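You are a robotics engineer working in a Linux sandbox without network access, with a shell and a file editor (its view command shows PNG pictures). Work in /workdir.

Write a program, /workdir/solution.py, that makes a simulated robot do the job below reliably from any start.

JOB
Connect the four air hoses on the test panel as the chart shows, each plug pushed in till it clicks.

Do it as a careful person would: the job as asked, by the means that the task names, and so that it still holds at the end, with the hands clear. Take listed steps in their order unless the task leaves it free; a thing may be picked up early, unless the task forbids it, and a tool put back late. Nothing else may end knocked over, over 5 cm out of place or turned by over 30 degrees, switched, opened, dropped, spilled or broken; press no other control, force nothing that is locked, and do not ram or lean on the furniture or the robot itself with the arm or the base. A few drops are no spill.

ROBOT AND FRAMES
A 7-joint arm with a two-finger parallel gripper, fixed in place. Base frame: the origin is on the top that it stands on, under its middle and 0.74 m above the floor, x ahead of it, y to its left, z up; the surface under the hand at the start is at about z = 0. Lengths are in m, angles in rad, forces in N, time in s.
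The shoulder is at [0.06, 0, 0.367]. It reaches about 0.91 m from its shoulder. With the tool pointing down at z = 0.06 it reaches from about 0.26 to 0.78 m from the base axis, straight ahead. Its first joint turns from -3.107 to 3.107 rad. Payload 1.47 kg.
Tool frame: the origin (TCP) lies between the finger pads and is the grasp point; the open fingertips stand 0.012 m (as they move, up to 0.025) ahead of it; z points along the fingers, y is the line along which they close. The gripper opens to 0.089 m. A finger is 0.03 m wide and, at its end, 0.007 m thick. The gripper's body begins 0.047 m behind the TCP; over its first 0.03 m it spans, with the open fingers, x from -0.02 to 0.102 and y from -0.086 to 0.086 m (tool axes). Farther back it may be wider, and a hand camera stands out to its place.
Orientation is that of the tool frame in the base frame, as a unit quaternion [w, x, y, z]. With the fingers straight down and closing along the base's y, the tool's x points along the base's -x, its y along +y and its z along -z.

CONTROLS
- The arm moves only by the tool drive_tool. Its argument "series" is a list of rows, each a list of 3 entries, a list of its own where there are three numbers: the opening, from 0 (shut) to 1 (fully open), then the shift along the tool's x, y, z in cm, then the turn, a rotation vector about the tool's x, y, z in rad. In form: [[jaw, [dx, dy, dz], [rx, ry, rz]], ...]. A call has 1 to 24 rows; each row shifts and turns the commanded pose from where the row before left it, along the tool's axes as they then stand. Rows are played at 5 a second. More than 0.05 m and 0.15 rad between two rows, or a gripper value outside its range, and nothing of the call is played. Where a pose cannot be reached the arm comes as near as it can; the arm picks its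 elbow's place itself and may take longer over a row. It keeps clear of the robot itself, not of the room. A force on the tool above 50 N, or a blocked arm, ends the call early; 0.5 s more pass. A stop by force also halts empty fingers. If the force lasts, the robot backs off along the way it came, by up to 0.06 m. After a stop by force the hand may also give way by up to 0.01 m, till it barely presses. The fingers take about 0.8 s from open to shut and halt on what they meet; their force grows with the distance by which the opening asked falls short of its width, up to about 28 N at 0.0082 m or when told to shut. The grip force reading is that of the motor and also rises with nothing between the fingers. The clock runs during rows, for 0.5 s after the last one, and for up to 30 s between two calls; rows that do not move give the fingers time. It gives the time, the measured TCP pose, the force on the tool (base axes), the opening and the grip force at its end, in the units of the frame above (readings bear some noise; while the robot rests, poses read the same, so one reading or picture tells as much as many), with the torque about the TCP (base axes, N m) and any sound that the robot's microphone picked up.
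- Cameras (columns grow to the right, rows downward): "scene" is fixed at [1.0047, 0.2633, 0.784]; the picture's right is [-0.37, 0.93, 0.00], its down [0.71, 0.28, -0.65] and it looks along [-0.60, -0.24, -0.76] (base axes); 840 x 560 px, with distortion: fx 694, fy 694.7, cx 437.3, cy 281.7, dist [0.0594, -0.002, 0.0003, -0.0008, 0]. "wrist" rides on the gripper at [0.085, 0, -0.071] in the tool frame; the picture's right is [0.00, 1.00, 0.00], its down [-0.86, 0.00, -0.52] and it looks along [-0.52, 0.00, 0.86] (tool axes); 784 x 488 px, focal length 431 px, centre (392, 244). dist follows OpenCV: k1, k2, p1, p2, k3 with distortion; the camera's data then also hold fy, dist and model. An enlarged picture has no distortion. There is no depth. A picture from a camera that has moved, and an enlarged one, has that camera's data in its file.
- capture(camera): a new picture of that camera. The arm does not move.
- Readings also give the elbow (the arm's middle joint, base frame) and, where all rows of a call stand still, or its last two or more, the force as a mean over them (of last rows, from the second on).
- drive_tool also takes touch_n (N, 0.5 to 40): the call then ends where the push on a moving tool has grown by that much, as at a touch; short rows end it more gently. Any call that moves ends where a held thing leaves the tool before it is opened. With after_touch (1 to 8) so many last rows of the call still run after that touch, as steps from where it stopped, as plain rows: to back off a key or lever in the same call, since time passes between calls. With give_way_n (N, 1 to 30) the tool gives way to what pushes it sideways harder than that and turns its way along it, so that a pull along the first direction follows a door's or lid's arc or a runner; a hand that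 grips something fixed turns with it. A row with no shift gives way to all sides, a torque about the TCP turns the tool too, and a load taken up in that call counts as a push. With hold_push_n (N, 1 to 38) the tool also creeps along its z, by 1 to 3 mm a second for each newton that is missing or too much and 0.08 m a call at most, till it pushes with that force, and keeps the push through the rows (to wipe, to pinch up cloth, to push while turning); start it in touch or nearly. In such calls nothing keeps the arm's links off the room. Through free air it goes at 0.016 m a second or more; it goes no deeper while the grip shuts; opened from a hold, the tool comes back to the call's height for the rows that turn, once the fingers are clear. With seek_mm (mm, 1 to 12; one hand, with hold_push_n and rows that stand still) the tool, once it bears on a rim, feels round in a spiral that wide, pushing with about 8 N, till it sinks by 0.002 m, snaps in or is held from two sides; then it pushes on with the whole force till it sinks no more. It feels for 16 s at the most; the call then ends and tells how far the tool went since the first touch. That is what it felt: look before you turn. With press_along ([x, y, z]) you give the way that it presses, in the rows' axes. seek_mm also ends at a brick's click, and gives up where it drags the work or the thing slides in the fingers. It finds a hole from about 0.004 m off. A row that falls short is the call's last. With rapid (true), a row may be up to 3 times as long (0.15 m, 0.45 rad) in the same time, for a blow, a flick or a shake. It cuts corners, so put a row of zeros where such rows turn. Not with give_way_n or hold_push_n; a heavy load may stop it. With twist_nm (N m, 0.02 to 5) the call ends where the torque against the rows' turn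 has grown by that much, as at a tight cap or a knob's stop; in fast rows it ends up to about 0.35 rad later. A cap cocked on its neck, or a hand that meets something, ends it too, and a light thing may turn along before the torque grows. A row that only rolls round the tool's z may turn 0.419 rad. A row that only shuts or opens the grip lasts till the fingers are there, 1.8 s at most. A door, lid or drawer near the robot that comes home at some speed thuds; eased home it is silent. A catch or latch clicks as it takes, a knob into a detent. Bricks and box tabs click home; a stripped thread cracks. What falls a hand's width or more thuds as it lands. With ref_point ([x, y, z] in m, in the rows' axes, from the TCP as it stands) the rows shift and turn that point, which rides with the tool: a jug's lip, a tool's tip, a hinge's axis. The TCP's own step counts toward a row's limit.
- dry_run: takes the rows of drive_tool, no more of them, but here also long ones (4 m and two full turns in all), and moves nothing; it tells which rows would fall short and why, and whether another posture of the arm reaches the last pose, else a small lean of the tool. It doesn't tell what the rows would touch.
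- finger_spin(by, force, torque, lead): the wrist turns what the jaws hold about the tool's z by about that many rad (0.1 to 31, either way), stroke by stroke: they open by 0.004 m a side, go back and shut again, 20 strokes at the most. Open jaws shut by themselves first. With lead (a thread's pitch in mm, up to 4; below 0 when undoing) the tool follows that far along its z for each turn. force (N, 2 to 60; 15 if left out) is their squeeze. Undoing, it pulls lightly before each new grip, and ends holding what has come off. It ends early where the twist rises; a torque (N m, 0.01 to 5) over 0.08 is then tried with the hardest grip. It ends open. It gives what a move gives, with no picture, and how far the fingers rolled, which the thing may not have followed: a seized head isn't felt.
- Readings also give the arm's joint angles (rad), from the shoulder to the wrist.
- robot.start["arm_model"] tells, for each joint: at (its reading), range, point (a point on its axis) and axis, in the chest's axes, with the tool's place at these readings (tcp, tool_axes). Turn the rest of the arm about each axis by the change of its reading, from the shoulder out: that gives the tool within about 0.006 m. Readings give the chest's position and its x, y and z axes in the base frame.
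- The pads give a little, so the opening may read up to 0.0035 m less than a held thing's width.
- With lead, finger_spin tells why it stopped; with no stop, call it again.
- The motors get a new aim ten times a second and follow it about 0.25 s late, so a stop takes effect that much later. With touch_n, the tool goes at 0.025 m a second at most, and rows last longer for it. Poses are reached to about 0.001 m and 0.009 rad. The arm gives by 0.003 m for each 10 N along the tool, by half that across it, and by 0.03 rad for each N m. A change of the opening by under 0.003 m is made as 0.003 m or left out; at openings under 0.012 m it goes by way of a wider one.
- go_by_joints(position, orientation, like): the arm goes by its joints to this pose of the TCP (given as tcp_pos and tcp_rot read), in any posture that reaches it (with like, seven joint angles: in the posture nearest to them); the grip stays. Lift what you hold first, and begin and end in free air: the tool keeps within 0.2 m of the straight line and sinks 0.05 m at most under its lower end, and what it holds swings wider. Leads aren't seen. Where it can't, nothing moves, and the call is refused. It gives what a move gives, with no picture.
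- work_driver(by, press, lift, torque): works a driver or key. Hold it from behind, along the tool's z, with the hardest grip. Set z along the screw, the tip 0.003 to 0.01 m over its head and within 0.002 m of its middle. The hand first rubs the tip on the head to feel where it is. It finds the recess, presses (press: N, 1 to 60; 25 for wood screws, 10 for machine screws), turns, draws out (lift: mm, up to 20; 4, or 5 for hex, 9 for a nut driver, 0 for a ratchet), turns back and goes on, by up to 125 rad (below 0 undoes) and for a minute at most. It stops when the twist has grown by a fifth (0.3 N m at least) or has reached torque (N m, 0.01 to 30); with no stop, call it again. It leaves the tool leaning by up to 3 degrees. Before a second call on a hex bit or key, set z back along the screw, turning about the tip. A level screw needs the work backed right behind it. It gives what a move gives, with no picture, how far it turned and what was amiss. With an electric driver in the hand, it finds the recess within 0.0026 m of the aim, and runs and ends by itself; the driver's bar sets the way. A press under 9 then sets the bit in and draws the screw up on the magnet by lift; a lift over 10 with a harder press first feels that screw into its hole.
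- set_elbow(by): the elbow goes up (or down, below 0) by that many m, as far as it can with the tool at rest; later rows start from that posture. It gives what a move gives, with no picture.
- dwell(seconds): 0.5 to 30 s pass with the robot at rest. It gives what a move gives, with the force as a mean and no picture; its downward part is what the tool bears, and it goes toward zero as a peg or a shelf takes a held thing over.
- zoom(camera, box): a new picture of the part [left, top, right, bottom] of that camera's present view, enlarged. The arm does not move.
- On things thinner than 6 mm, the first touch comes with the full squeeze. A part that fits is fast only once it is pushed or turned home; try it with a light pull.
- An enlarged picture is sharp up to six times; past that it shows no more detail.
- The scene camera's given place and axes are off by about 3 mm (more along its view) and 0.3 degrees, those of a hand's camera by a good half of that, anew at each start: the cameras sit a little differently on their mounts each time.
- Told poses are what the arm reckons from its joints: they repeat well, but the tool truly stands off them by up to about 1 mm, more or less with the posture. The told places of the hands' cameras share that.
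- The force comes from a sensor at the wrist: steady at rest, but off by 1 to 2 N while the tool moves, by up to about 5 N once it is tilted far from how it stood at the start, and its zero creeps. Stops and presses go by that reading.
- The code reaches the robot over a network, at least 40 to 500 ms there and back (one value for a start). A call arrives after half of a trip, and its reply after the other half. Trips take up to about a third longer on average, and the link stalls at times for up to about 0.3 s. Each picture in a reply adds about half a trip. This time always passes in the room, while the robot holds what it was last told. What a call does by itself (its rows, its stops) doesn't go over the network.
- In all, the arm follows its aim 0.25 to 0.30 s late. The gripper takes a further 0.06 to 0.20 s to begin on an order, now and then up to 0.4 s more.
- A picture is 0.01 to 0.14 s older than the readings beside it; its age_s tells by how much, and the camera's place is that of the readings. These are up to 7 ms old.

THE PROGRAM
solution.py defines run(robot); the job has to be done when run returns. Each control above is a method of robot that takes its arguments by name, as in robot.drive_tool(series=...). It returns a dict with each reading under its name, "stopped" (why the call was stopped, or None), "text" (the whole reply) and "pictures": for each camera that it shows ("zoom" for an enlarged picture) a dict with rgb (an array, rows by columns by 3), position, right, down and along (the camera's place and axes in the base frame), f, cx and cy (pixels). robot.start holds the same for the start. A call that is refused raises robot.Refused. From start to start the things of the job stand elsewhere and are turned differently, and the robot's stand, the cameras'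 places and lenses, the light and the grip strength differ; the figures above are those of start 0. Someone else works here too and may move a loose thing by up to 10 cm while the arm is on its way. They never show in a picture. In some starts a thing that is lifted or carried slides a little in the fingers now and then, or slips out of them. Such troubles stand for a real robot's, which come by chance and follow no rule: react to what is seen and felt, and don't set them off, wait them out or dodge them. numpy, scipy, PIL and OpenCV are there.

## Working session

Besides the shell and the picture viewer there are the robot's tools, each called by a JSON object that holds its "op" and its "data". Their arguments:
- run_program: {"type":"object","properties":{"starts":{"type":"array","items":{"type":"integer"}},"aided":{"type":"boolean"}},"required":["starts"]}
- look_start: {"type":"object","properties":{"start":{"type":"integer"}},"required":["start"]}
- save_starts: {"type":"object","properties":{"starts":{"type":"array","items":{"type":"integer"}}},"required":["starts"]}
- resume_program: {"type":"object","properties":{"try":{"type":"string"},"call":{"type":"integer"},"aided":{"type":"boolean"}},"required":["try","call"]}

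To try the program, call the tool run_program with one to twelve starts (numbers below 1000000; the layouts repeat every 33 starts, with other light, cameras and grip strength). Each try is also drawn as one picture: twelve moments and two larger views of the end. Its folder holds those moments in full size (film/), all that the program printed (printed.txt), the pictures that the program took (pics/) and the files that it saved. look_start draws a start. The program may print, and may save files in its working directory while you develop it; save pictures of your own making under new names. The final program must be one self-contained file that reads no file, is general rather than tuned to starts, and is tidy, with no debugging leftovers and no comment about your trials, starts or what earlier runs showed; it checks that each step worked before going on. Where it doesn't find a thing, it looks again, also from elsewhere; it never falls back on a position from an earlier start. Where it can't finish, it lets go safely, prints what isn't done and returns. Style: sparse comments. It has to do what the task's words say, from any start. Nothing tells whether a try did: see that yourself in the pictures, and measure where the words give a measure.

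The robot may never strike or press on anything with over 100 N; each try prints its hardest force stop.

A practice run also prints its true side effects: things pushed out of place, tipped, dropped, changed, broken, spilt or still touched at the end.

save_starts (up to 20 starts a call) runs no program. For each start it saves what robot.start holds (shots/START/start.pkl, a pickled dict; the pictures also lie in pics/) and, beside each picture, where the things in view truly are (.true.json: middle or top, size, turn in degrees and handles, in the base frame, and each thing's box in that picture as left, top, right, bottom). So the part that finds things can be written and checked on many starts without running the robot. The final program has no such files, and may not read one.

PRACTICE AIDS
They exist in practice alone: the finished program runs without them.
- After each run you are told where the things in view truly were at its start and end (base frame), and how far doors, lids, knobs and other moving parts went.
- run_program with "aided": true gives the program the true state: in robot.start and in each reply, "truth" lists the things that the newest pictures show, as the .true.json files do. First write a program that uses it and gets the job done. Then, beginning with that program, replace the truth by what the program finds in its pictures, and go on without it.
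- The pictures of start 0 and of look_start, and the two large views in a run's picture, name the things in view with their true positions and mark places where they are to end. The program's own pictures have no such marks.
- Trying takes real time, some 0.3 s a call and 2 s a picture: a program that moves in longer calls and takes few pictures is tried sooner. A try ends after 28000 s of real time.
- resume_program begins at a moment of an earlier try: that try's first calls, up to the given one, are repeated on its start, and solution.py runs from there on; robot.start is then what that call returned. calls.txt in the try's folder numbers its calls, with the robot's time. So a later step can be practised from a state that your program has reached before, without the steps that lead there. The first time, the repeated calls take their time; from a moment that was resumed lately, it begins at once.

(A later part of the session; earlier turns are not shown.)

```bash
cd /workdir; cat src/p2.py
```

```text
class View:
    """A picture with its camera, and its colours as brightness-free log ratios."""

    def __init__(self, picture, mount=(0, 0, 0), cast=(0, 0)):
        self.axes = np.array([picture[k] for k in ("right", "down", "along")], float)
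        self.origin = np.array(picture["position"], float) + mount @ self.axes
        self.f, self.centre = picture["f"], np.array([picture["cx"], picture["cy"]], float)
        rgb = np.asarray(picture["rgb"], np.float32)
        self.size = np.array(rgb.shape[1::-1])
        self.rgb = cv2.GaussianBlur(rgb, (0, 0), 0.6 if self.f < 700 else 1.0)
        self.light = self.rgb.mean(2)
        log = np.log(self.rgb + 6)
        self.rg = log[..., 0] - log[..., 1] - float(cast[0])
        self.bg = log[..., 2] - log[..., 1] - float(cast[1])

    def project(self, points):
        d = (np.asarray(points) - self.origin) @ self.axes.T
        return self.centre + self.f * d[..., :2] / np.maximum(d[..., 2:], 1e-3)

    def rays(self, pixels):
        return (np.asarray(pixels) - self.centre) / self.f @ self.axes[:2] + self.axes[2]

    def on_level(self, pixels, z):
        d = self.rays(pixels)
        return self.origin + d * (z - self.origin[2]) / np.minimum(d[..., 2:], -1e-3)

    def scale(self, point):
        """Pixels to the metre at a point."""
        return self.f / ((point - self.origin) @ self.axes[2])

    def shows(self, points, margin=0):
        pixels = self.project(points)
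        return ((pixels >= margin) & (pixels < self.size - margin)).all(-1)

    def sample(self, image, points):
        u, v = np.moveaxis(self.project(points) - 0.5, -1, 0)
        return map_coordinates(image, [v, u], order=1, mode="nearest", output=np.float32)

    def tint(self, colour):
        """How strongly each pixel shows a hose's colour; about 1 on a plug, 0 on grey."""
        rg, bg = self.rg, self.bg
        if colour == "red":
            return np.minimum(rg, rg + bg) / 1.05
        if colour == "green":
            return np.minimum(-rg / 0.8, -bg / 0.5)
        if colour == "blue":
            return np.minimum(bg / 0.6, (bg - rg) / 1.1)
        return np.minimum((-bg - 0.3) / 1.05, (-bg - 1.6 * np.abs(rg - 0.15)) / 1.2)


def level_grid(centre, half_x, half_y, step):
    xs, ys = np.arange(-half_x, half_x + step / 2, step), np.arange(-half_y, half_y + step / 2, step)
    return centre + np.stack(np.broadcast_arrays(xs, ys[:, None], 0.0), -1)


def ring_response(view, grid, step):
    """High where a brass ring with a colourless middle and surround is centred."""
    brass = np.clip(view.sample(-view.bg, grid), -0.5, 1.2) * view.shows(grid)
    n = int(1.6 * RING_R / step)
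    y, x = np.mgrid[-n:n + 1, -n:n + 1] * step
    r, sector = np.hypot(x, y) / RING_R, (np.arctan2(y, x) % (2 * np.pi) // (np.pi / 2)).astype(int)

    def mean(zone):
        return cv2.filter2D(brass, -1, (zone / zone.sum()).astype(np.float32))

    ring, outer = (r > 0.62) & (r < 0.98), (r > 1.12) & (r < 1.45)
    inner = mean(r < 0.45)
    quarters = [mean(ring & (sector == k)) - np.maximum(inner, mean(outer & (sector == k))) for k in range(4)]
    return (np.mean(quarters, 0) + np.min(quarters, 0)) / 2


class Panel:
    """The row of ports: along runs from port 1 to port D, front towards the labels' side."""

    def __init__(self, centre, angle):
        self.centre, self.along = centre, heading(angle)
        self.front = np.cross(self.along, UP)

    def port(self, name):
        return self.centre + PORTS[name] * self.along

    def local(self, points):
        return (np.asarray(points) - self.centre) @ np.column_stack([self.along, self.front, UP])


def find_panel(view, names=tuple(PORTS)):
    """Looks for the pattern of the named ports' rings anywhere in the picture."""
    step = 0.001
    grid = level_grid(view.on_level(view.centre, PORT_Z), 0.45, 0.35, step)
    response = ring_response(view, grid, step)
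    peak = (response == cv2.dilate(response, np.ones((9, 9)))) & (response > 0.035)
    order = np.argsort(-response[peak])[:40]
    rings, strength = grid[peak][order, :2], np.minimum(response[peak][order], 0.25)
    offsets = np.array([PORTS[n] for n in names])
    best, fit = 0, None
    for i, j in permutations(range(len(rings)), 2):
        span = np.linalg.norm(rings[j] - rings[i])
        along = (rings[j] - rings[i]) / span
        for a, _ in np.argwhere(np.abs(offsets - offsets[:, None] - span) < 0.003):
            miss = np.linalg.norm(rings[i] + np.outer(offsets - offsets[a], along)[:, None] - rings, axis=2)
            hit, which = miss.min(1) < 0.0035, miss.argmin(1)
            if hit.sum() < max(4, len(names) - 1):
                continue
            s, aside = ((rings - rings[i] + offsets[a] * along) @ np.array([along, along[::-1] * (-1, 1)]).T).T
            in_row = (np.abs(s) < 0.18) & (np.abs(aside) < 0.004)
            score = 2 * strength[which[hit]].sum() - 1.2 * strength[in_row].sum()
            if score > best:
                best, fit = score, (offsets[hit], rings[which[hit]])
    if fit is None:
        return None
    along, centre = np.polyfit(*fit, 1)
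    return Panel(np.append(centre, PORT_Z), np.arctan2(along[1], along[0]))


def colour_cast(view):
    """The camera's cast, from the chart's paper: the brightest large thing in view."""
    paper = view.light > np.percentile(view.light, 88)
    return np.clip([np.median(view.rg[paper]) - 0.025, np.median(view.bg[paper]) + 0.07], -0.2, 0.2)


def chart_dots(view):
    """Black dots from which a coloured line rises: their pixels and the lines' colours."""
    paper = cv2.dilate(view.light, np.ones((31, 31)))
    ink = (view.light < 0.42 * paper) & (np.abs(view.rg) < 0.4) & (np.abs(view.bg) < 0.45) & (paper > 60)
    depth = cv2.distanceTransform(ink.astype(np.uint8), cv2.DIST_L2, 5)
    tints = np.array([view.tint(c) for c in COLOURS])
    rise = unit(view.axes[:2] @ UP)
    across = np.array([-rise[1], rise[0]])
    dots = []
    for v, u in np.argwhere((depth == cv2.dilate(depth, np.ones((9, 9)))) & (depth > 2.5) & (depth < 16)):
        r, spot = depth[v, u], np.array([u, v], float)
        if any(np.linalg.norm(spot - d[0]) < 2 * r for d in dots):
            continue
        line = spot + r * (np.linspace(1.7, 3.2, 5)[:, None, None] * rise + np.linspace(-1, 1, 15)[:, None] * across)
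        score = [map_coordinates(t, line.T[::-1], order=1).max(0).min() for t in tints]
        if max(score) > 0.1:
            dots.append((spot, COLOURS[np.argmax(score)]))
    return dots


def read_chart(view):
    """The chart draws the ports as a row of dots, spaced as on the panel, and joins them in colour."""
    dots = chart_dots(view)
    spots = np.array([d[0] for d in dots])
    offsets = np.array(list(PORTS.values()))
    share = (offsets - offsets[0]) / np.ptp(offsets)
    for i, j in permutations(range(len(dots)), 2):
        span = np.linalg.norm(spots[j] - spots[i])
        for slant in np.linspace(-0.4, 0.4, 17) if span > 120 else ():
            t = share * (1 + slant) / (1 + slant * share)
            miss = np.linalg.norm(spots[i] + np.outer(t, spots[j] - spots[i])[:, None] - spots, axis=2)
            colours = [dots[k][1] for k in miss.argmin(1)]
            if miss.min(1).max() < 0.016 * span and all(colours.count(c) == 2 for c in COLOURS):
                return dict(zip(PORTS, colours))
    return None


def locate_port(view, guess):
    """Fits the port's ring to its outline, whose size gives the distance; None if it is not seen."""
    step = 0.0004
    grid = level_grid(guess, 0.026, 0.026, step)
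    response = ring_response(view, grid, step) * (np.linalg.norm(grid - guess, axis=2) < 0.014)
    if response.max() < 0.05:
        return None
    centre = grid.reshape(-1, 3)[response.argmax()]
    spokes = np.array([heading(a) for a in np.linspace(0, 2 * np.pi, 60, endpoint=False)])
    radii = RING_R + np.arange(-0.002, 0.002, 0.00004)
    points = centre + spokes[:, None] * radii[:, None]
    brass = view.sample(view.rgb[..., 0] - view.rgb[..., 2], points) / view.sample(view.light, points).mean()
    fall = -gaussian_filter1d(brass, 5, axis=1, order=1, mode="nearest")
    seen = (fall.max(1) > 0.008) & (fall.argmax(1) % (len(radii) - 1) > 0)
    rays = points[np.arange(len(spokes)), fall.argmax(1)][seen] - view.origin

    def miss(middle):
        rim = view.origin + rays * (middle[2] - view.origin[2]) / rays[:, 2:]
        return np.append(np.linalg.norm(rim - middle, axis=1) - RING_R, 0.02 * (middle[2] - guess[2]))

    for loss, width in (("soft_l1", 3e-4), ("cauchy", 1e-4)):
        centre = least_squares(miss, centre, loss=loss, f_scale=width, x_scale=1e-3).x
    print('        ring', (np.abs(miss(centre)) < 2e-4).sum(), round(response.max(), 2), end=' ')  #D
    return centre if (np.abs(miss(centre)) < 2e-4).sum() >= 36 and abs(centre[2] - PORT_Z) < 0.006 else None


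def is_empty(view, guess):
    """Whether a port shows its whole ring and the dark hole in it."""
    centre = locate_port(view, guess)
    if centre is None:
        return False
    spokes = np.array([heading(a) for a in np.linspace(0, 2 * np.pi, 36, endpoint=False)])
    band, hole = centre + 0.78 * RING_R * spokes, centre + 0.001 * spokes
    return (np.mean(view.sample(-view.bg, band) > 0.3) > 0.75 and np.median(view.sample(-view.bg, hole)) < 0.3
            and np.median(view.sample(view.light, hole)) < np.median(view.sample(view.light, band)))


class Plug:
    """A plug's place: the back of its grip, and the way its nose points."""

    def __init__(self, back, nose):
        self.back, self.nose = back, nose

    def at(self, s):
        return self.back + np.multiply.outer(s, self.nose)

    @property
    def middle(self):
        return self.at(GRIP_LEN / 2)

    def flipped(self):  #D
        return Plug(self.at(GRIP_LEN), -self.nose)  #D

    def in_tool(self, pos, rot):
        return Plug((self.back - pos) @ rot, self.nose @ rot)

    def in_base(self, pos, rot):
        return Plug(pos + rot @ self.back, rot @ self.nose)


def thick_parts(view, colour, level, radius=0.0034):
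    """Labels the patches of a colour that are thicker than a hose at the given height."""
    pixels = np.indices(view.size).T
    scale = view.f * np.clip(-view.rays(pixels)[..., 2], 0.3, None) / (view.origin[2] - level)
    tint = cv2.GaussianBlur(view.tint(colour), (0, 0), 0.7)
    glow = tint * view.light
    mask = ((tint > 0.52) & (glow > 0.35 * cv2.dilate(glow, np.ones((5, 5))))).astype(np.uint8)
    core = cv2.distanceTransform(mask, cv2.DIST_L2, 5) > radius * scale + 1.0
    near = cv2.distanceTransform((~core).astype(np.uint8), cv2.DIST_L2, 5) < 1.6 * radius * scale + 1.3
    return cv2.connectedComponentsWithStats(mask * near)


def hose_behind(view, tint, plug):
    """How much hose is seen where it should leave the plug."""
    across = unit(np.cross(plug.nose, plug.back - view.origin))
    points = plug.at(np.linspace(-0.010, -0.020, 6))[:, None] + np.linspace(-0.002, 0.002, 5)[:, None] * across
    return np.clip(view.sample(tint, points).max(1), 0, 0.7).mean() / 0.7


def spot_plugs(view, colour, level=0.012, radius=0.0034):
    """Rough places of all plugs of a colour, taken to lie flat at the given height."""
    _, _, stats, centres = thick_parts(view, colour, level, radius)
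    tint, plugs = view.tint(colour), []
    for area, pixel in zip(stats[1:, cv2.CC_STAT_AREA], centres[1:] + 0.5):
        middle = view.on_level(pixel, level)
        if not 0.3 < area / (2 * PLUG_R * GRIP_LEN * view.scale(middle) ** 2) < 2.6:
            continue
        options = [Plug(middle - GRIP_LEN / 2 * heading(a), heading(a)) for a in np.radians(np.arange(0, 360, 7.5))]
        scores = [hose_behind(view, tint, p) + np.clip(view.sample(tint, p.at(np.array([0.001, 0.023]))), 0, 1).mean()
                  for p in options]
        plugs.append(options[np.argmax(scores)])
    return plugs


def grip_outline(view, plug):
    """Pixels on the rims of the coloured grip, as far as they face the camera."""
    toward = frame(plug.nose, view.origin - plug.middle)
    angles = np.linspace(-np.pi / 2, np.pi / 2, 25)
    arc = np.outer(np.cos(angles), toward[:, 0]) + np.outer(np.sin(angles), toward[:, 1])
    return view.project(np.vstack([plug.at(s) + r * arc for s, r in GRIP_RIMS]))


def fit_plug(views, colour, guess):
    """Fits a plug to the outline of its grip in two or more views; None if it is not there."""
    angles = np.linspace(0, 2 * np.pi, 36, endpoint=False)
    normals = np.array([np.cos(angles), np.sin(angles)])
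    extents, lines = [], []
    for view in views:
        scale = view.scale(guess.middle)
        count, labels, stats, centres = thick_parts(view, colour, guess.middle[2])
        away = np.linalg.norm(centres[1:] - view.project(guess.middle), axis=1) / scale
        if count < 2 or away.min() > 0.035:
            return None
        near = np.linalg.norm(centres[1:] - centres[1 + away.argmin()], axis=1) / scale < 0.018
        pixels = np.argwhere(np.isin(labels, 1 + np.flatnonzero(near)))[:, ::-1] + 0.5
        extents.append((pixels @ normals).max(0) + 0.5)
        lines.append(unit(view.rays(pixels.mean(0))))
    across = [np.eye(3) - np.outer(d, d) for d in lines]
    middle = np.linalg.solve(sum(across), sum(a @ v.origin for a, v in zip(across, views)))

    def place(x):
        nose = np.cos(x[4]) * heading(x[3]) + np.sin(x[4]) * UP
        return Plug(x[:3] - GRIP_LEN / 2 * nose, nose)

    def miss(x):
        return np.concatenate([((grip_outline(v, place(x)) @ normals).max(0) - e) / v.scale(middle)
                               for v, e in zip(views, extents)] + [[3e-4 * x[4]]])

    tints = [v.tint(colour) for v in views]
    yaw = np.arctan2(guess.nose[1], guess.nose[0])
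    fits = [least_squares(miss, [*middle, yaw + swing, pitch], loss="soft_l1", f_scale=3e-4,
                          x_scale=[1e-3] * 3 + [0.1] * 2, max_nfev=25)
            for swing, pitch in ((0, 0), (np.pi, 0), (1.5, 0.1), (0, -0.7), (np.pi, -0.7))]
    fit = min(fits, key=lambda f: np.abs(f.fun).mean() - 1e-3 * np.mean(
        [hose_behind(v, t, place(f.x)) for v, t in zip(views, tints)]))
    plug = place(fit.x)
    plug.miss = np.abs(fit.fun).mean()  #D
    plug.hose = [np.mean([hose_behind(v, t, p) for v, t in zip(views, tints)]) for p in (plug, plug.flipped())]  #D
    return plug if np.abs(fit.fun).mean() < 0.0012 and -0.004 < plug.middle[2] < 0.15 else None


def clutter(view, plug):
    """Balls (x, y, z, radius) for the other plugs and the hoses that lie round a plug."""
    level = max(plug.middle[2] - PLUG_R, 0) + 0.002
    grid = level_grid(np.append(plug.middle[:2], level), 0.05, 0.05, 0.001)
    coloured = np.max([view.sample(view.tint(c), grid) for c in COLOURS], 0) > 0.5
    pixels = view.project(grid) / view.scale(plug.middle)
    own = view.project(plug.at(np.linspace(-0.04, GRIP_LEN, 63))) / view.scale(plug.middle)
    width = np.where(np.arange(63) > 38, PLUG_R + 0.002, 0.006)
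    foreign = (np.linalg.norm(pixels[:, :, None] - own, axis=3) > width).all(2)
    balls = [(*point, 0.0015) for point in grid[coloured & foreign & view.shows(grid)]]
    for other in (p for c in COLOURS for p in spot_plugs(view, c, plug.middle[2])):
        if np.linalg.norm(other.middle - plug.middle) > 0.01:
            balls += [(*other.at(s), PLUG_R if 0 < s < 0.03 else 0.003) for s in np.arange(-0.006, TIP, 0.004)]
    return np.array(balls)


def trace_hose(views, colour, grid):
    """The points of a grid that lie on a thin line of a hose's colour in the pictures."""
    off, shown = np.zeros((2, len(grid)), np.float32)
    for view in views:
        ridge = cv2.morphologyEx(np.clip(view.tint(colour), 0.15, 1), cv2.MORPH_TOPHAT, np.ones((11, 11)))
        line = (ridge > 0.3) & (view.light > 15)
        outside, inside = (cv2.distanceTransform(m.astype(np.uint8), cv2.DIST_L2, 5) for m in (~line, line))
        seen = view.shows(grid)
        shown += seen
        off[seen] += view.sample(np.clip(outside - inside, -1.5, 5), grid[seen])
        grid, shown, off = (a[off < 9] for a in (grid, shown, off))
    return grid[(shown >= 4) & (off < 0.4 * shown)]


def see_held(view, guess):
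    """Measures the plug between the fingers from the two ends of its grip; None if it is not seen."""
    toward, across, nose = frame(guess.nose, view.origin - guess.middle).T
    s = np.arange(-0.018, 0.040, 0.0001)
    line = guess.at(s) + PLUG_R * toward
    strip = line + np.linspace(-0.002, 0.002, 13)[:, None, None] * across
    least, most = (view.sample(image, strip).mean(0) for image in (view.rgb.min(2), view.rgb.max(2)))
    metal = (least + 1) / (most + 8)
    step = gaussian_filter1d(metal, 3, order=1, mode="nearest")
    back, front = np.meshgrid(np.arange(len(s)), np.arange(len(s)), indexing="ij")
    score = (step[front] - step[back]) * (np.abs(s[front] - s[back] - GRIP_LEN) < 0.0025)
    back, front = np.unravel_index(score.argmax(), score.shape)
    slope = gaussian_filter1d(least, 1.5, order=1, mode="nearest")
    ends = []
    for i, sign in ((back, -1), (front, 1)):
        near = np.clip(np.arange(i - 4, i + 5), 0, len(s) - 1)
        weight = np.clip(sign * slope[near], 1e-6, None) ** 2
        ends.append(weight @ line[near] / weight.sum())
    collar = metal[front + 8:front + 30]
    if not len(collar) or collar.mean() < np.median(metal[back:front]) + 0.15:
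        return None
    sideways = np.arange(-0.011, 0.011, 0.0001)
    band = ends[1] - PLUG_R * toward + np.linspace(0.001, 0.002, 5)[:, None, None] * nose + sideways[:, None] * across
    edge = gaussian_filter1d(view.sample(view.light, band).mean(0), 2, order=1, mode="nearest")
    left, right = sideways[np.argmax(edge * (sideways < -0.004))], sideways[np.argmin(edge * (sideways > 0.004))]
    offset = (left + right) / 2 if abs(right - left - 2 * PLUG_R) < 0.0012 else 0.0
    rays = np.column_stack([unit(e - view.origin) for e in ends])
    rear_r = GRIP_RIMS[0][1]
    reach = np.linalg.lstsq(rays * [-1, 1], GRIP_LEN * nose + (PLUG_R - rear_r) * toward, rcond=None)[0]
    plug = Plug(view.origin + reach[0] * rays[:, 0] - rear_r * toward + offset * across, nose)
    plug.width = right - left  #D
    return plug


def colour_at(view, plug):
    """The hose colour that a plug's grip shows most."""
    points = plug.at(np.linspace(0.004, GRIP_LEN - 0.002, 12))
    return max(COLOURS, key=lambda colour: np.percentile(view.sample(view.tint(colour), points), 75))


def mount_error(views):
    """How far the wrist camera sits off its told place (camera axes), by the open fingers' outline."""
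    light = np.log(np.max([v.light for v in views], 0) + 20)
    f, (cx, cy) = views[0].f, views[0].centre
    shifts = np.stack(np.meshgrid(*[np.arange(-28, 28, 0.5)] * 2), -1).reshape(-1, 1, 2)
    edges = FINGER_EDGES + (cx, cy)
    middle, seen = edges.mean((0, 1)), []
    for image in (light, light[:, ::-1]):
        score = 0
        for a, b in edges:
            points, outward = np.linspace(a, b, 12) + shifts - 0.5, unit([b[1] - a[1], a[0] - b[0]])
            outside, inside = (map_coordinates(image, (points + d * outward).T[::-1], order=1) for d in (1, -1))
            score = score + np.minimum(outside - inside, 0.6).mean(0)
        seen.append((middle + shifts[score.argmax(), 0] - (cx, cy)) / f)
    (left, row_a), (right, row_b) = seen
    nominal = np.append(FINGER_EDGES.mean((0, 1)) / f, 1) * FINGER_DEPTH
    depth = 2 * nominal[0] / (left + right)
    error = nominal * (0, 1, 1) - depth * np.array([(left - right) / 2, (row_a + row_b) / 2, 1])
    return error if abs(row_a - row_b) * f < 5 and np.abs(error).max() < 0.009 else np.zeros(3)
```

```bash
cd /workdir; sed -n 1,520p src/p3.py
```

```text
def box_distance(x, y, z, boxes):
    x0, x1, y0, y1, top = np.array(boxes).T
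    x, y, z = x[..., None], y[..., None], z[..., None]
    outside = np.stack([np.maximum(x0 - x, x - x1), np.maximum(y0 - y, y - y1), z - top])
    return (np.linalg.norm(np.maximum(outside, 0), axis=0) + np.minimum(outside.max(0), 0)).min(-1)


def camera_pose(target, direction, distance, down):
    """The tool pose that puts the target in the middle of the wrist picture."""
    axes = frame(direction, down)
    rot = np.column_stack([-axes[:, 1], axes[:, 0], axes[:, 2]]) @ CAMERA_AXES
    rot = Rotation.from_matrix(rot).as_matrix()
    return target - distance * axes[:, 2] - rot @ CAMERA, rot


class Grasp:
    """One way to take a plug: the hand's lean and side, and where along the plug it closes."""

    def __init__(self, plug, side, lean, at, dip, gap):
        self.side, self.lean, self.at, self.gap = side, lean, at, gap
        self.rot = hand_frame(plug.nose, side, lean)
        corner = np.array([-FINGER_HALF * np.clip(3 * np.cos(lean), -1, 1), 0, FINGER_TIP])
        self.pos = plug.at(at) - dip * side - self.rot @ corner
        self.held = plug.in_tool(self.pos, self.rot)
        self.way_in = [(self.pos + offset, self.rot) for offset in (0.11 * UP, 0.02 * (side + UP / 4), 0 * UP)]
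        self.lifted = (self.pos + 0.10 * UP - 0.025 * plug.nose * (1, 1, 0), self.rot)

    def pinches(self, balls):
        """How deep the given balls reach into the space that the fingers sweep."""
        if not len(balls):
            return 0.0
        x, y, z = ((balls[:, :3] - self.pos) @ self.rot).T
        out = np.stack([np.abs(x) - FINGER_HALF, np.abs(y) - self.gap / 2 - np.where(z < 0.005, 0.014, 0.008),
                        z - FINGER_TIP])
        distance = np.linalg.norm(np.maximum(out, 0), axis=0) + np.minimum(out.max(0), 0)
        return max(0.0, (balls[:, 3] - distance).max())


class Job:
    def __init__(self, robot):
        self.arm = Arm(robot)
        self.kin = self.arm.kin
        self.panel, self.panel_in_doubt = None, False
        self.chart = {}
        self.seated = set()
        self.overview = None
        self.offsets = []

    # Getting about

    def clearance(self, poses, gap, floor=0.0):
        """The least room between the hand and the fixed things, over a row of poses."""
        balls = hand_balls(gap)
        points = np.array([pos + balls[:, :3] @ rot.T for pos, rot in poses])
        room = np.minimum(box_distance(*points.transpose(2, 0, 1), [STAND_BOX]), points[..., 2] - floor)
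        if self.panel:
            plugs = [(PORTS[n] - PLUG_R, PORTS[n] + PLUG_R, -PLUG_R, PLUG_R, PORT_Z + TIP) for n in self.seated]
            along, front, _ = self.panel.local(points).transpose(2, 0, 1)
            room = np.minimum(room, box_distance(along, front, points[..., 2], [*PANEL_BOXES, *plugs]))
        return (room - balls[:, 3]).min()

    def swing_is_clear(self, start, end):
        pos, rot, joints, _ = self.kin.forward(np.linspace(start, end, 14)[1:-1])
        if self.panel:
            arm = np.concatenate([joints[:, 3], (joints[:, 3] + joints[:, 4]) / 2, joints[:, 4]])
            along, front, _ = self.panel.local(arm).T
            if box_distance(along, front, arm[:, 2], PANEL_BOXES).min() < 0.07:
                return False
        return self.clearance(list(zip(pos, rot)), FULL_GAP) > 0.04

    def raised(self, joints, by):
        """The posture that has the hand higher and farther from the chart."""
        pos, rot = (a[0] for a in self.kin.forward(joints[None])[:2])
        away = UP - 0.3 * unit(pos * (1, 1, 0)) * (pos[0] > 0.5) + (0.4 * self.panel.front if self.panel else 0)
        return self.kin.follow(joints[None], between((pos, rot), (pos + by * away, rot), 3))[0][0]

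    def route(self, start, end):
        """Postures that lead to the end, as far up as the swing needs to be clear; None if it never is."""
        if self.swing_is_clear(start, end):
            return [end]
        for by in (0.06, 0.12, 0.2, 0.3):
            way = [self.raised(start, by), self.raised(end, by)]
            if self.swing_is_clear(*way):
                print('      by way of high', by)  #D
                return way + [end]
        print('      no route')  #D
        return None

    def travel(self, pos, rot, joints=None):
        """Takes the empty hand to a pose high over the table."""
        start = self.arm.joints
        options = self.kin.postures(pos, rot) if joints is None else joints[None]
        for end in options[np.argsort(self.kin.strain(options) + 0.03 * ((options - start) ** 2).sum(1))][:6]:
            way = self.route(start, end)
            if way:
                return all(self.arm.swing(step) for step in way)
        return False

    def look_from(self, pos, rot):
        """A wide picture from this pose or, if it is out of reach, from nearer the robot."""
        for share in (1, 0.92, 0.84, 0.75):
            if self.travel(pos * (share, share, 1), rot):
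                break
        if self.arm.jaw < 1:
            self.arm.open_to(FULL_GAP)
        return self.arm.look()

    def rise(self, height=0.2):
        arm = self.arm
        if arm.pos[2] < height:
            arm.go((np.append(arm.pos[:2] * 0.97, height), arm.aim[1]))

    # Finding things

    def search_panel(self):
        """Finds the panel by its empty ports, and on the way how the camera sits on the hand."""
        arm, names, views = self.arm, [n for n in PORTS if n not in self.seated], []
        known = self.panel
        self.rise(0.38)
        for x, y in ((0.52, 0.09), (0.52, 0.25), (0.68, 0.1), (0.52, -0.06), (0.35, 0.1), (0.45, -0.25), (0.45, 0.4)):
            self.arm.robot.tag = 'panel'  #D
            views.append(self.look_from(np.array([x, y, 0.38]), frame(-UP, (0, 1, 0))))
            rough = find_panel(views[-1], names)
            for slope in (0.5, 0.2) if rough else ():
                self.panel = rough
                views.append(self.look_from(*camera_pose(rough.centre, -UP - slope * rough.front, 0.37, -rough.front)))
                arm.mount = mount_error(views)
                panel = find_panel(arm.look(), names)
                print('mount', np.round(1e3 * self.arm.mount, 1), 'panel', panel and panel.centre, panel and panel.along, len(views))  #D
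                if panel and np.linalg.norm(panel.port("1") - rough.port("1")) < 0.03:
                    self.panel = panel
                    return
            self.panel = known
        raise Trouble("the panel was not found")

    def search_chart(self):
        panel = self.panel
        for along, distance in ((0, 0.44), (0.12, 0.36), (-0.12, 0.36), (0, 0.55), (0.25, 0.45), (-0.25, 0.45)):
            self.arm.robot.tag = 'chart'  #D
            target = panel.centre + along * panel.along - 0.24 * panel.front + 0.15 * UP
            view = self.look_from(*camera_pose(target, -panel.front - 0.55 * UP, distance, UP))
            self.chart = read_chart(view)
            if not self.chart and len(dots := chart_dots(view)) >= 4:
                target = view.origin + distance * view.rays(np.median([spot for spot, _ in dots], 0))
                self.chart = read_chart(self.arm.look_closely(target, 0.3))
            if self.chart:
                self.arm.cast = colour_cast(view)
                print('chart', self.chart)  #D
                return
        raise Trouble("the chart could not be read")

    def overviews(self):
        panel = self.panel
        for along, front in ((0, 0.24), (-0.2, 0.22), (0.17, 0.24), (0, 0.38), (0, 0.06), (-0.3, 0.08), (0.25, 0.06)):
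            pos = panel.centre + along * panel.along + front * panel.front + 0.39 * UP
            self.overview = self.look_from(pos, frame(-UP, panel.front))
            yield self.overview

    def loose_plugs(self, view, colour):
        """The plugs of a colour in a picture, without those in the panel and what only looks like one."""
        panel = self.panel
        axes = np.array([panel.along, panel.front, UP])
        taken = [(panel.port(n) + 0.02 * UP, 0.014) for n in self.seated if self.chart[n] == colour]
        taken += [(panel.centre + coil @ axes, 0.017) for coil in np.array(COILS) if colour == "blue"]
        return [p for p in spot_plugs(view, colour)
                if panel.local(p.middle)[1] > -0.125 and 0.1 < p.middle[0] and np.linalg.norm(p.middle) < 1.0
                and all(np.linalg.norm(np.cross(unit(p.middle - view.origin), spot - view.origin)) > radius
                        for spot, radius in taken)]

    def confirm(self, rough, colour):
        """The plug as an enlarged picture shows it, with its hose; None if it is doubtful."""
        view = self.arm.look_closely(rough.middle, 0.09)
        tint = view.tint(colour)
        return next((p for p in spot_plugs(view, colour, radius=0.0048)
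                     if np.linalg.norm(p.middle - rough.middle) < 0.015 and hose_behind(view, tint, p) > 0.4), None)

    def open_ends(self, colour):
        return sum(c == colour and n not in self.seated for n, c in self.chart.items())

    def search_plugs(self, colour, ruled_out):
        sure, doubtful = [], []
        for number, view in enumerate(self.overviews()):
            tint = view.tint(colour)
            for rough in sorted(self.loose_plugs(view, colour), key=lambda p: -hose_behind(view, tint, p))[:6]:
                if all(np.linalg.norm(rough.middle - other.middle) > 0.02 for other in sure + ruled_out):
                    plug = self.confirm(rough, colour)
                    print('      seen', number, rough.middle, plug is not None)  #D
                    (sure if plug else doubtful).append(plug or rough)
                if len(sure) == self.open_ends(colour):
                    return sure
            if sure and number >= 2:
                return sure
        return sure or sorted(doubtful, key=lambda p: np.linalg.norm(p.middle - self.panel.centre))[:1]

    def inspect(self, rough, colour, port):
        """Two close looks from above; gives the plug's exact place and the things round it."""
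        arm = self.arm
        grasp = Grasp(rough, UP, LEAN, HOLD_AT, DIP, FULL_GAP)
        plan = self.plan_carry(grasp, port)
        outward = unit(rough.middle * (1, 1, 0)) * (1 if np.linalg.norm(rough.middle) > 0.45 else -1)
        above, rot = grasp.way_in[0] if plan else camera_pose(rough.middle, -UP, 0.24, -outward)
        aside = 0.06 * rot[:, 1] * (1 if rot[:, 1] @ self.panel.front > 0 else -1)
        while self.clearance([(above, rot), (above + aside, rot)], FULL_GAP) < 0.015 and above[2] < 0.3:
            above = above + 0.02 * UP
        high = (above + aside + 0.08 * UP - 0.03 * outward, rot)
        joints = self.kin.follow(plan[1][None], between(grasp.lifted, high, 3))[0][0] if plan else None
        if not self.travel(*high, joints):
            return None, None
        views = []
        self.arm.robot.tag = 'look ' + colour + port  #D
        for pos in (above + aside, above):
            arm.go((pos, rot))
            arm.settle()
            views.append(arm.look_closely(rough.middle, 0.11))
        plug = fit_plug(views, colour, rough)
        if plug is None:
            return None, None
        if abs(plug.nose[2]) < 0.08:
            nose = unit(plug.nose * (1, 1, 0))
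            plug = Plug(plug.middle - GRIP_LEN / 2 * nose, nose)
        return plug, clutter(views[-1], plug)

    # Taking a plug

    def standing(self, held, side):
        """Tool axes that stand a held plug upright, the hand on the given side of the port."""
        return hand_frame(-UP, side, np.arctan2(held.nose[0], held.nose[2]))

    def plan_carry(self, grasp, port):
        """Chooses the hand's side at the port and a posture for the pick that leads there."""
        best = None
        tip = grasp.held.at(TIP)
        for angle in np.radians((0, 12, 24, 36, -12)):
            side = turn(angle * UP) @ self.panel.front
            rot = self.standing(grasp.held, side)
            seat = self.panel.port(port) - rot @ tip
            at_port = self.kin.postures(seat, rot)[:10]
            if not len(at_port):
                continue
            near = (seat + 0.055 * UP + 0.05 * side, rot)
            joints, way = self.kin.follow(at_port, [near] + between(near, grasp.lifted, 12))
            _, down = self.kin.follow(joints, between(grasp.lifted, grasp.way_in[-1], 2))
            cost = np.maximum(way, down) + self.kin.strain(at_port) + 5 * angle ** 2
            if best is None or cost.min() < best[2]:
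                best = (side, joints[cost.argmin()], cost.min())
            if best[2] < 0.6:
                break
        return best if best and best[2] < 30 else None

    def grasps(self, plug, balls):
        """Ways to take the plug, the best first; each with whether it serves to plug it in."""
        flat = abs(plug.nose[2]) < 0.2
        floor = np.clip(min(plug.back[2], plug.at(TIP - 0.008)[2]) - PLUG_R, -0.004, BOARD_Z) - 0.002
        top = frame(plug.nose, UP + 0.01 * self.panel.front)[:, 0]
        rolls = np.radians((0,) if flat and plug.middle[2] < 0.022 else range(-180, 180, 15))
        direct = product((42, 36, 48), (HOLD_AT, HOLD_AT - 0.003), (DIP,))
        other = [*product((42, 65, 90, 115, 138), (0.004, 0.011, 0.018, 0.026), (DIP,)),
                 *product((90,), (-0.008, 0.004, 0.011, 0.018, 0.034), (0.0025,)), (90, -0.027, DIP)]
        ways = [(True, *w) for w in direct] + [(False, *w) for w in other]
        options = []
        for (serves, lean, at, dip), roll, gap in product(ways, rolls, (0.027, 0.02)):
            grasp = Grasp(plug, turn(roll * plug.nose) @ top, np.radians(lean), at, dip, gap)
            if grasp.rot[2, 2] > -0.45:
                continue
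            room = self.clearance(between(*grasp.way_in[:2], 3) + between(*grasp.way_in[1:], 2), gap, floor)
            if room < 0:
                continue
            liking = abs(lean - 42) / 20 + 100 * abs(at - HOLD_AT) if serves else 3 + 40 * abs(at - 0.011)
            cost = liking + 0.5 * abs(roll) + 40 * (0.027 - gap) + 2000 * grasp.pinches(balls)
            options.append((cost + 300 * max(0, 0.003 - room), serves, grasp))
        print('      options', [(round(c, 1), s, round(np.degrees(g.lean)), g.at, g.gap) for c, s, g in sorted(options, key=lambda o: o[0])[:3]], len(balls))  #D
        return [(grasp, serves) for _, serves, grasp in sorted(options, key=lambda option: option[0])]

    def take(self, grasp, joints, from_afar=False):
        """Lowers the fingers round the plug till they touch and shuts them; tells if they hold something."""
        arm = self.arm
        above, near, _ = grasp.way_in
        if from_afar or np.abs(joints - arm.joints).max() > 0.9:
            self.rise(0.22)
            high = (above[0] + 0.08 * UP, grasp.rot)
            if not self.travel(*high, self.kin.follow(joints[None], between(grasp.lifted, high, 3))[0][0]):
                return False
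        arm.jaw = grasp.gap / FULL_GAP
        if not arm.go(above, near):
            return False
        touched = not arm.drive([(grasp.pos - 0.003 * grasp.side, grasp.rot)], touch_n=3)
        short = (arm.pos - grasp.pos) @ grasp.side
        print('      touch', touched, round(1e3 * short, 1), np.round(1e3 * (arm.pos - grasp.pos) @ grasp.rot[:, 1], 1), end=' ')  #D
        if short > 0.003:
            return False
        arm.drive([(grasp.pos + (short + 0.001 if touched else 0) * grasp.side, grasp.rot)])
        arm.open_to(0)
        print('gap', arm.gap)  #D
        return 0.0015 < arm.gap < 0.018

    def see_in_hand(self, held, colour=None):
        """Where the plug sits in the hand; None if there is none, or one of another colour."""
        arm = self.arm
        if not 0.011 < arm.gap < 0.018:
            return None
        guess = held.in_base(arm.pos, arm.rot)
        view = arm.look_closely(guess.middle, 0.05)
        plug = see_held(view, guess)
        arm.robot.report_held(plug, held)  #D
        if plug is None or colour not in (None, colour_at(view, plug)):
            return None
        return plug.in_tool(arm.pos, arm.rot)

    def let_go(self, way=UP):
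        arm = self.arm
        arm.open_to(max(0.024, arm.gap + 0.008))
        arm.go((arm.aim[0] + 0.05 * way, arm.aim[1]))
        self.rise()

    def free_spot(self, colour, plug):
        """A bare place in front of the panel where the hose lets the plug lie."""
        panel, view = self.panel, self.overview
        along, front = np.meshgrid(np.arange(-0.36, 0.37, 0.015), np.arange(0.09, 0.225, 0.015))
        spots = (panel.centre + along[..., None] * panel.along + front[..., None] * panel.front).reshape(-1, 3)
        spots[:, 2] = 0.012
        round_it = spots[:, None] + level_grid(np.zeros(3), 0.033, 0.033, 0.003).reshape(-1, 3)
        busy = sum(np.ptp(view.sample(image, round_it), axis=1) for image in (view.rg, view.bg))
        reach = np.linalg.norm(spots, axis=1)
        cost = (np.minimum(busy, 1) + 2 * np.linalg.norm(spots - plug.middle, axis=1)
                + 10 * (np.clip(reach - 0.76, 0, 1) + np.clip(0.34 - reach, 0, 1)) + ~view.shows(spots))
        anchors = [panel.port(n) for n in self.seated if self.chart[n] == colour]
        if not anchors:
            return spots[cost.argmin()], unit((plug.nose + 0.01 * panel.along) * (1, 1, 0))
        spot = spots[np.argmin(cost + 8 * np.abs(np.linalg.norm(spots - anchors[0], axis=1) - 0.31))]
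        return spot, unit((spot - anchors[0]) * (1, 1, 0))

    def put_down(self, colour, held):
        """Lays what the hand holds flat on a free spot, to be taken afresh."""
        arm = self.arm
        plug = held.in_base(arm.pos, arm.rot)
        spot, nose = self.free_spot(colour, plug)
        start = (np.append(arm.pos[:2], max(arm.pos[2], 0.13)), arm.aim[1])
        best = None
        for swing in np.radians((0, 30, -30, 60, -60, 100, -100)):
            rot = hand_frame(turn(swing * UP) @ nose, UP, np.arctan2(held.nose[0], held.nose[2]))
            low = (spot - rot @ held.middle + 0.025 * UP, rot)
            high = (low[0] + 0.08 * UP, rot)
            cost = self.kin.follow(arm.joints[None], [start] + between(start, high, 10) + [low])[1][0] + swing ** 2
            cost += np.linalg.norm(rotvec(arm.rot.T @ rot)) + 100 * (self.clearance([low, high], 0.024) < 0.01)
            if best is None or cost < best[0]:
                best = (cost, high, low)
        print('      put down', spot, nose, round(best[0], 1))  #D
        if arm.go(start, *best[1:]):
            if not arm.shift(-0.04 * UP, touch_n=3):
                arm.shift(0.001 * UP)
        self.let_go()

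    def trace(self, colour):
        """Points on the hose of a colour, and balls for all the others."""
        panel, views = self.panel, list(self.overviews())
        cells = np.mgrid[-0.42:0.42:0.003, -0.15:0.4:0.003, 0.002:0.19:0.003].reshape(3, -1).T
        grid = panel.centre * (1, 1, 0) + cells @ np.array([panel.along, panel.front, UP])
        others = np.vstack([trace_hose(views, c, grid) for c in COLOURS if c != colour])
        return trace_hose(views, colour, grid), np.column_stack([others, np.full(len(others), 0.002)])

    def hose_grasps(self, hose, balls, origin):
        """Ways to take a hose from above, clear of the others, the farthest from origin first."""
        options = []
        for point in hose[::len(hose) // 120 + 1]:
            apart = np.linalg.norm(hose - point, axis=1)
            piece, middle = hose[apart < 0.022, :2], hose[apart < 0.012].mean(0)
            _, spread, axes = np.linalg.svd(piece - piece.mean(0), full_matrices=False)
            if len(piece) < 15 or spread[1] > 0.5 * spread[0]:
                continue
            for sign, dip in product((1, -1), (0.012, 0.003)):
                grasp = Grasp(Plug(middle, np.append(sign * axes[0], 0)), UP, np.pi / 2, 0, dip, 0.022)
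                if self.clearance(grasp.way_in, grasp.gap, -0.004) > 0.001:
                    options.append((20 * grasp.pinches(balls) - np.linalg.norm(middle - origin) - 5 * dip, grasp))
        print('      hose', len(hose), len(options), [(round(c, 2), self.panel.local(g.pos)) for c, g in sorted(options, key=lambda o: o[0])[:1]])  #D
        return [grasp for _, grasp in sorted(options, key=lambda option: option[0])]

    def draw_out(self, colour):
        """Takes a hose whose plug cannot be had and lays it along the panel's front; tells if it could."""
        arm, panel = self.arm, self.panel
        arm.robot.tag = 'draw ' + colour  #D
        hose, balls = self.trace(colour)
        middle, missed = panel.centre + 0.13 * panel.front, []
        origin = next((panel.port(n) for n in self.seated if self.chart[n] == colour), middle + 0.1 * panel.front)
        for grasp in self.hose_grasps(hose, balls, origin)[:150]:
            if len(missed) > 3 or any(np.linalg.norm(grasp.pos - pos) < 0.04 for pos in missed):
                continue
            along, front, _ = panel.local(panel.centre + grasp.rot[:, 0])
            spin = turn(np.arctan(front / (along + 1e-9)) * UP)
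            goal = middle + np.clip(spin @ (grasp.pos - hose.mean(0)) @ panel.along, -0.18, 0.18) * panel.along
            lifted = (np.append((0.75 * grasp.pos + 0.25 * origin)[:2], max(grasp.pos[2] + 0.05, 0.15)), grasp.rot)
            over = (goal + 0.08 * UP, spin @ grasp.rot)
            postures = self.kin.postures(*grasp.way_in[0])
            strain = self.kin.follow(postures, between(lifted, over, 5))[1] if len(postures) else [np.inf]
            if min(strain) > 30:
                continue
            taken = self.take(grasp, postures[np.argmin(strain)], from_afar=True)
            if taken:
                arm.drive([(grasp.pos + 0.025 * UP, grasp.rot), lifted, over], touch_n=7)
                arm.shift((goal - arm.pos) * UP, touch_n=4)
            print('      DRAWN', taken, panel.local(grasp.pos), panel.local(goal), panel.local(arm.pos), arm.gap, arm.force)  #D
            self.let_go()
            if taken:
                return True
            missed.append(grasp.pos)
        return False

    def pick(self, port, rough, tried):
        """Takes the plug up for its port; or moves it to where that can be done and gives None."""
        arm, colour = self.arm, self.chart[port]
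        plug, balls = self.inspect(rough, colour, port)
        if plug is None:
            raise NotThere(f"the {colour} plug is not where it seemed to be")
        arm.robot.report_plug(colour, plug)  #D
        for grasp, serves in self.grasps(plug, balls)[:40]:
            if any(np.linalg.norm(grasp.pos - old.pos) < 0.006 and abs(grasp.lean - old.lean) < 0.2
                   and grasp.gap >= old.gap for old in tried):
                continue
            plan = self.plan_carry(grasp, port) if serves else None
            postures = [plan[1]] if plan else [] if serves else self.kin.postures(*grasp.lifted)
            if len(postures):
                break
        else:
            raise OutOfReach(f"the {colour} plug lies out of reach")
        tried.append(grasp)
        if not self.take(grasp, postures[0]):
            self.let_go(grasp.side)
            raise Trouble(f"the {colour} plug was missed")
        if not serves:
            arm.go((arm.aim[0] + 0.02 * UP, grasp.rot))
            self.put_down(colour, grasp.held)
            return None
        arm.robot.tag = 'held ' + colour + port  #D
        held = self.see_in_hand(grasp.held, colour)
        if held is None or np.linalg.norm(held.back - grasp.held.back) > 0.0045:
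            self.let_go(grasp.side)
            raise Trouble(f"the {colour} plug was not taken properly")
        tried.clear()
        return grasp, held, plan[0]

    # Plugging in

    def press(self, limit, zero):
        """Pushes down in short steps, giving way sideways, till the force is reached or it clicks."""
        arm = self.arm
        for _ in range(16):
            load = arm.force - zero
            if "snap" in arm.heard or load[2] > limit:
                break
            if not arm.shift(0.00025 * load * (1, 1, 0) - min(0.004, 0.0005 * (limit + 2 - load[2])) * UP):
                break
            if arm.gap < 0.011:
                raise Trouble("the plug slipped out at the port")

    def ease(self, zero):
        arm = self.arm
        for _ in range(6):
            load = arm.force - zero
            if np.linalg.norm(load) < 3:
                break
            arm.shift(load * (0.00025, 0.00025, 0.0004))

    def find_hole(self, held, target, rot, side):
        """Sets the nose on the port, and round it if need be, till it sinks in under a light push."""
        arm = self.arm
        seat = target - rot @ held.at(TIP)
        across = np.cross(UP, side)
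        for a, b in ((0, 0), (1, 0), (-1, 0), (0, 1), (0, -1), (2, 0), (-2, 0), (1, 1), (-1, -1), (1, -1), (-1, 1)):
            goal = seat + 0.0027 * (a * side + b * across) + 0.004 * UP
            arm.drive([(goal, rot)] * 3)
            if np.linalg.norm((goal - arm.pos)[:2]) > 0.0006:
                arm.shift((goal - arm.pos) * (1, 1, 0))
            zero = arm.force
            arm.shift(-0.014 * UP, touch_n=3)
            d0 = seat[2] - arm.pos[2]  #D
            self.press(10, zero)
            print('      try', a, b, 'touch %.1f depth %.1f' % (1e3 * d0, 1e3 * (seat[2] - arm.pos[2])), np.round(arm.force - zero, 1), np.round(zero, 1))  #D
            if "snap" in arm.heard or seat[2] - arm.pos[2] > 0.0022:
                return zero
            self.ease(zero)
            arm.drive([(np.append(arm.pos[:2], goal[2]), rot)])
        return None

    def push_home(self, held, target, zero):
        """Pushes the plug that stands in the port till it clicks, with a new grip if it slides or jams."""
        arm = self.arm
        for attempt in range(3):
            if "snap" in arm.heard:
                break
            if attempt:
                self.ease(zero)
            now = self.see_in_hand(held)
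            depth = 0 if now is None else (target - arm.pos - arm.rot @ now.at(TIP))[2]
            if depth < (0.003 if attempt else 0.0018):
                break
            if attempt:
                print('      regrip', round(1e3 * depth, 1))  #D
                arm.open_to(0.019)
                arm.shift(np.clip((held.back - now.back) @ held.nose, 0.002, 0.008) * UP)
                arm.open_to(0)
            self.press(33, zero)
            print('      pressed', np.round(arm.force - zero, 1), repr(arm.heard))  #D
        if "snap" in arm.heard and (arm.force - zero)[2] < 25:
            arm.shift(-0.0025 * UP)
            print('      firm', np.round(arm.force - zero, 1))  #D
        self.ease(zero)
        return "snap" in arm.heard and "pop" not in arm.heard.split("snap")[-1]

    def withdraw(self, side):
        arm = self.arm
        arm.open_to(0.023)
        pos, rot = arm.aim
        inward = -0.02 * unit(pos * (1, 1, 0))
        arm.go((pos + 0.03 * side + 0.03 * UP, rot), (pos + 0.09 * side + 0.07 * UP + inward, rot),
               (pos + 0.13 * side + 0.15 * UP + 2 * inward, rot))

    def carry(self, port, grasp, held, side):
        """Stands the plug over its port; gives the port's exact place, or None."""
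        arm = self.arm
```

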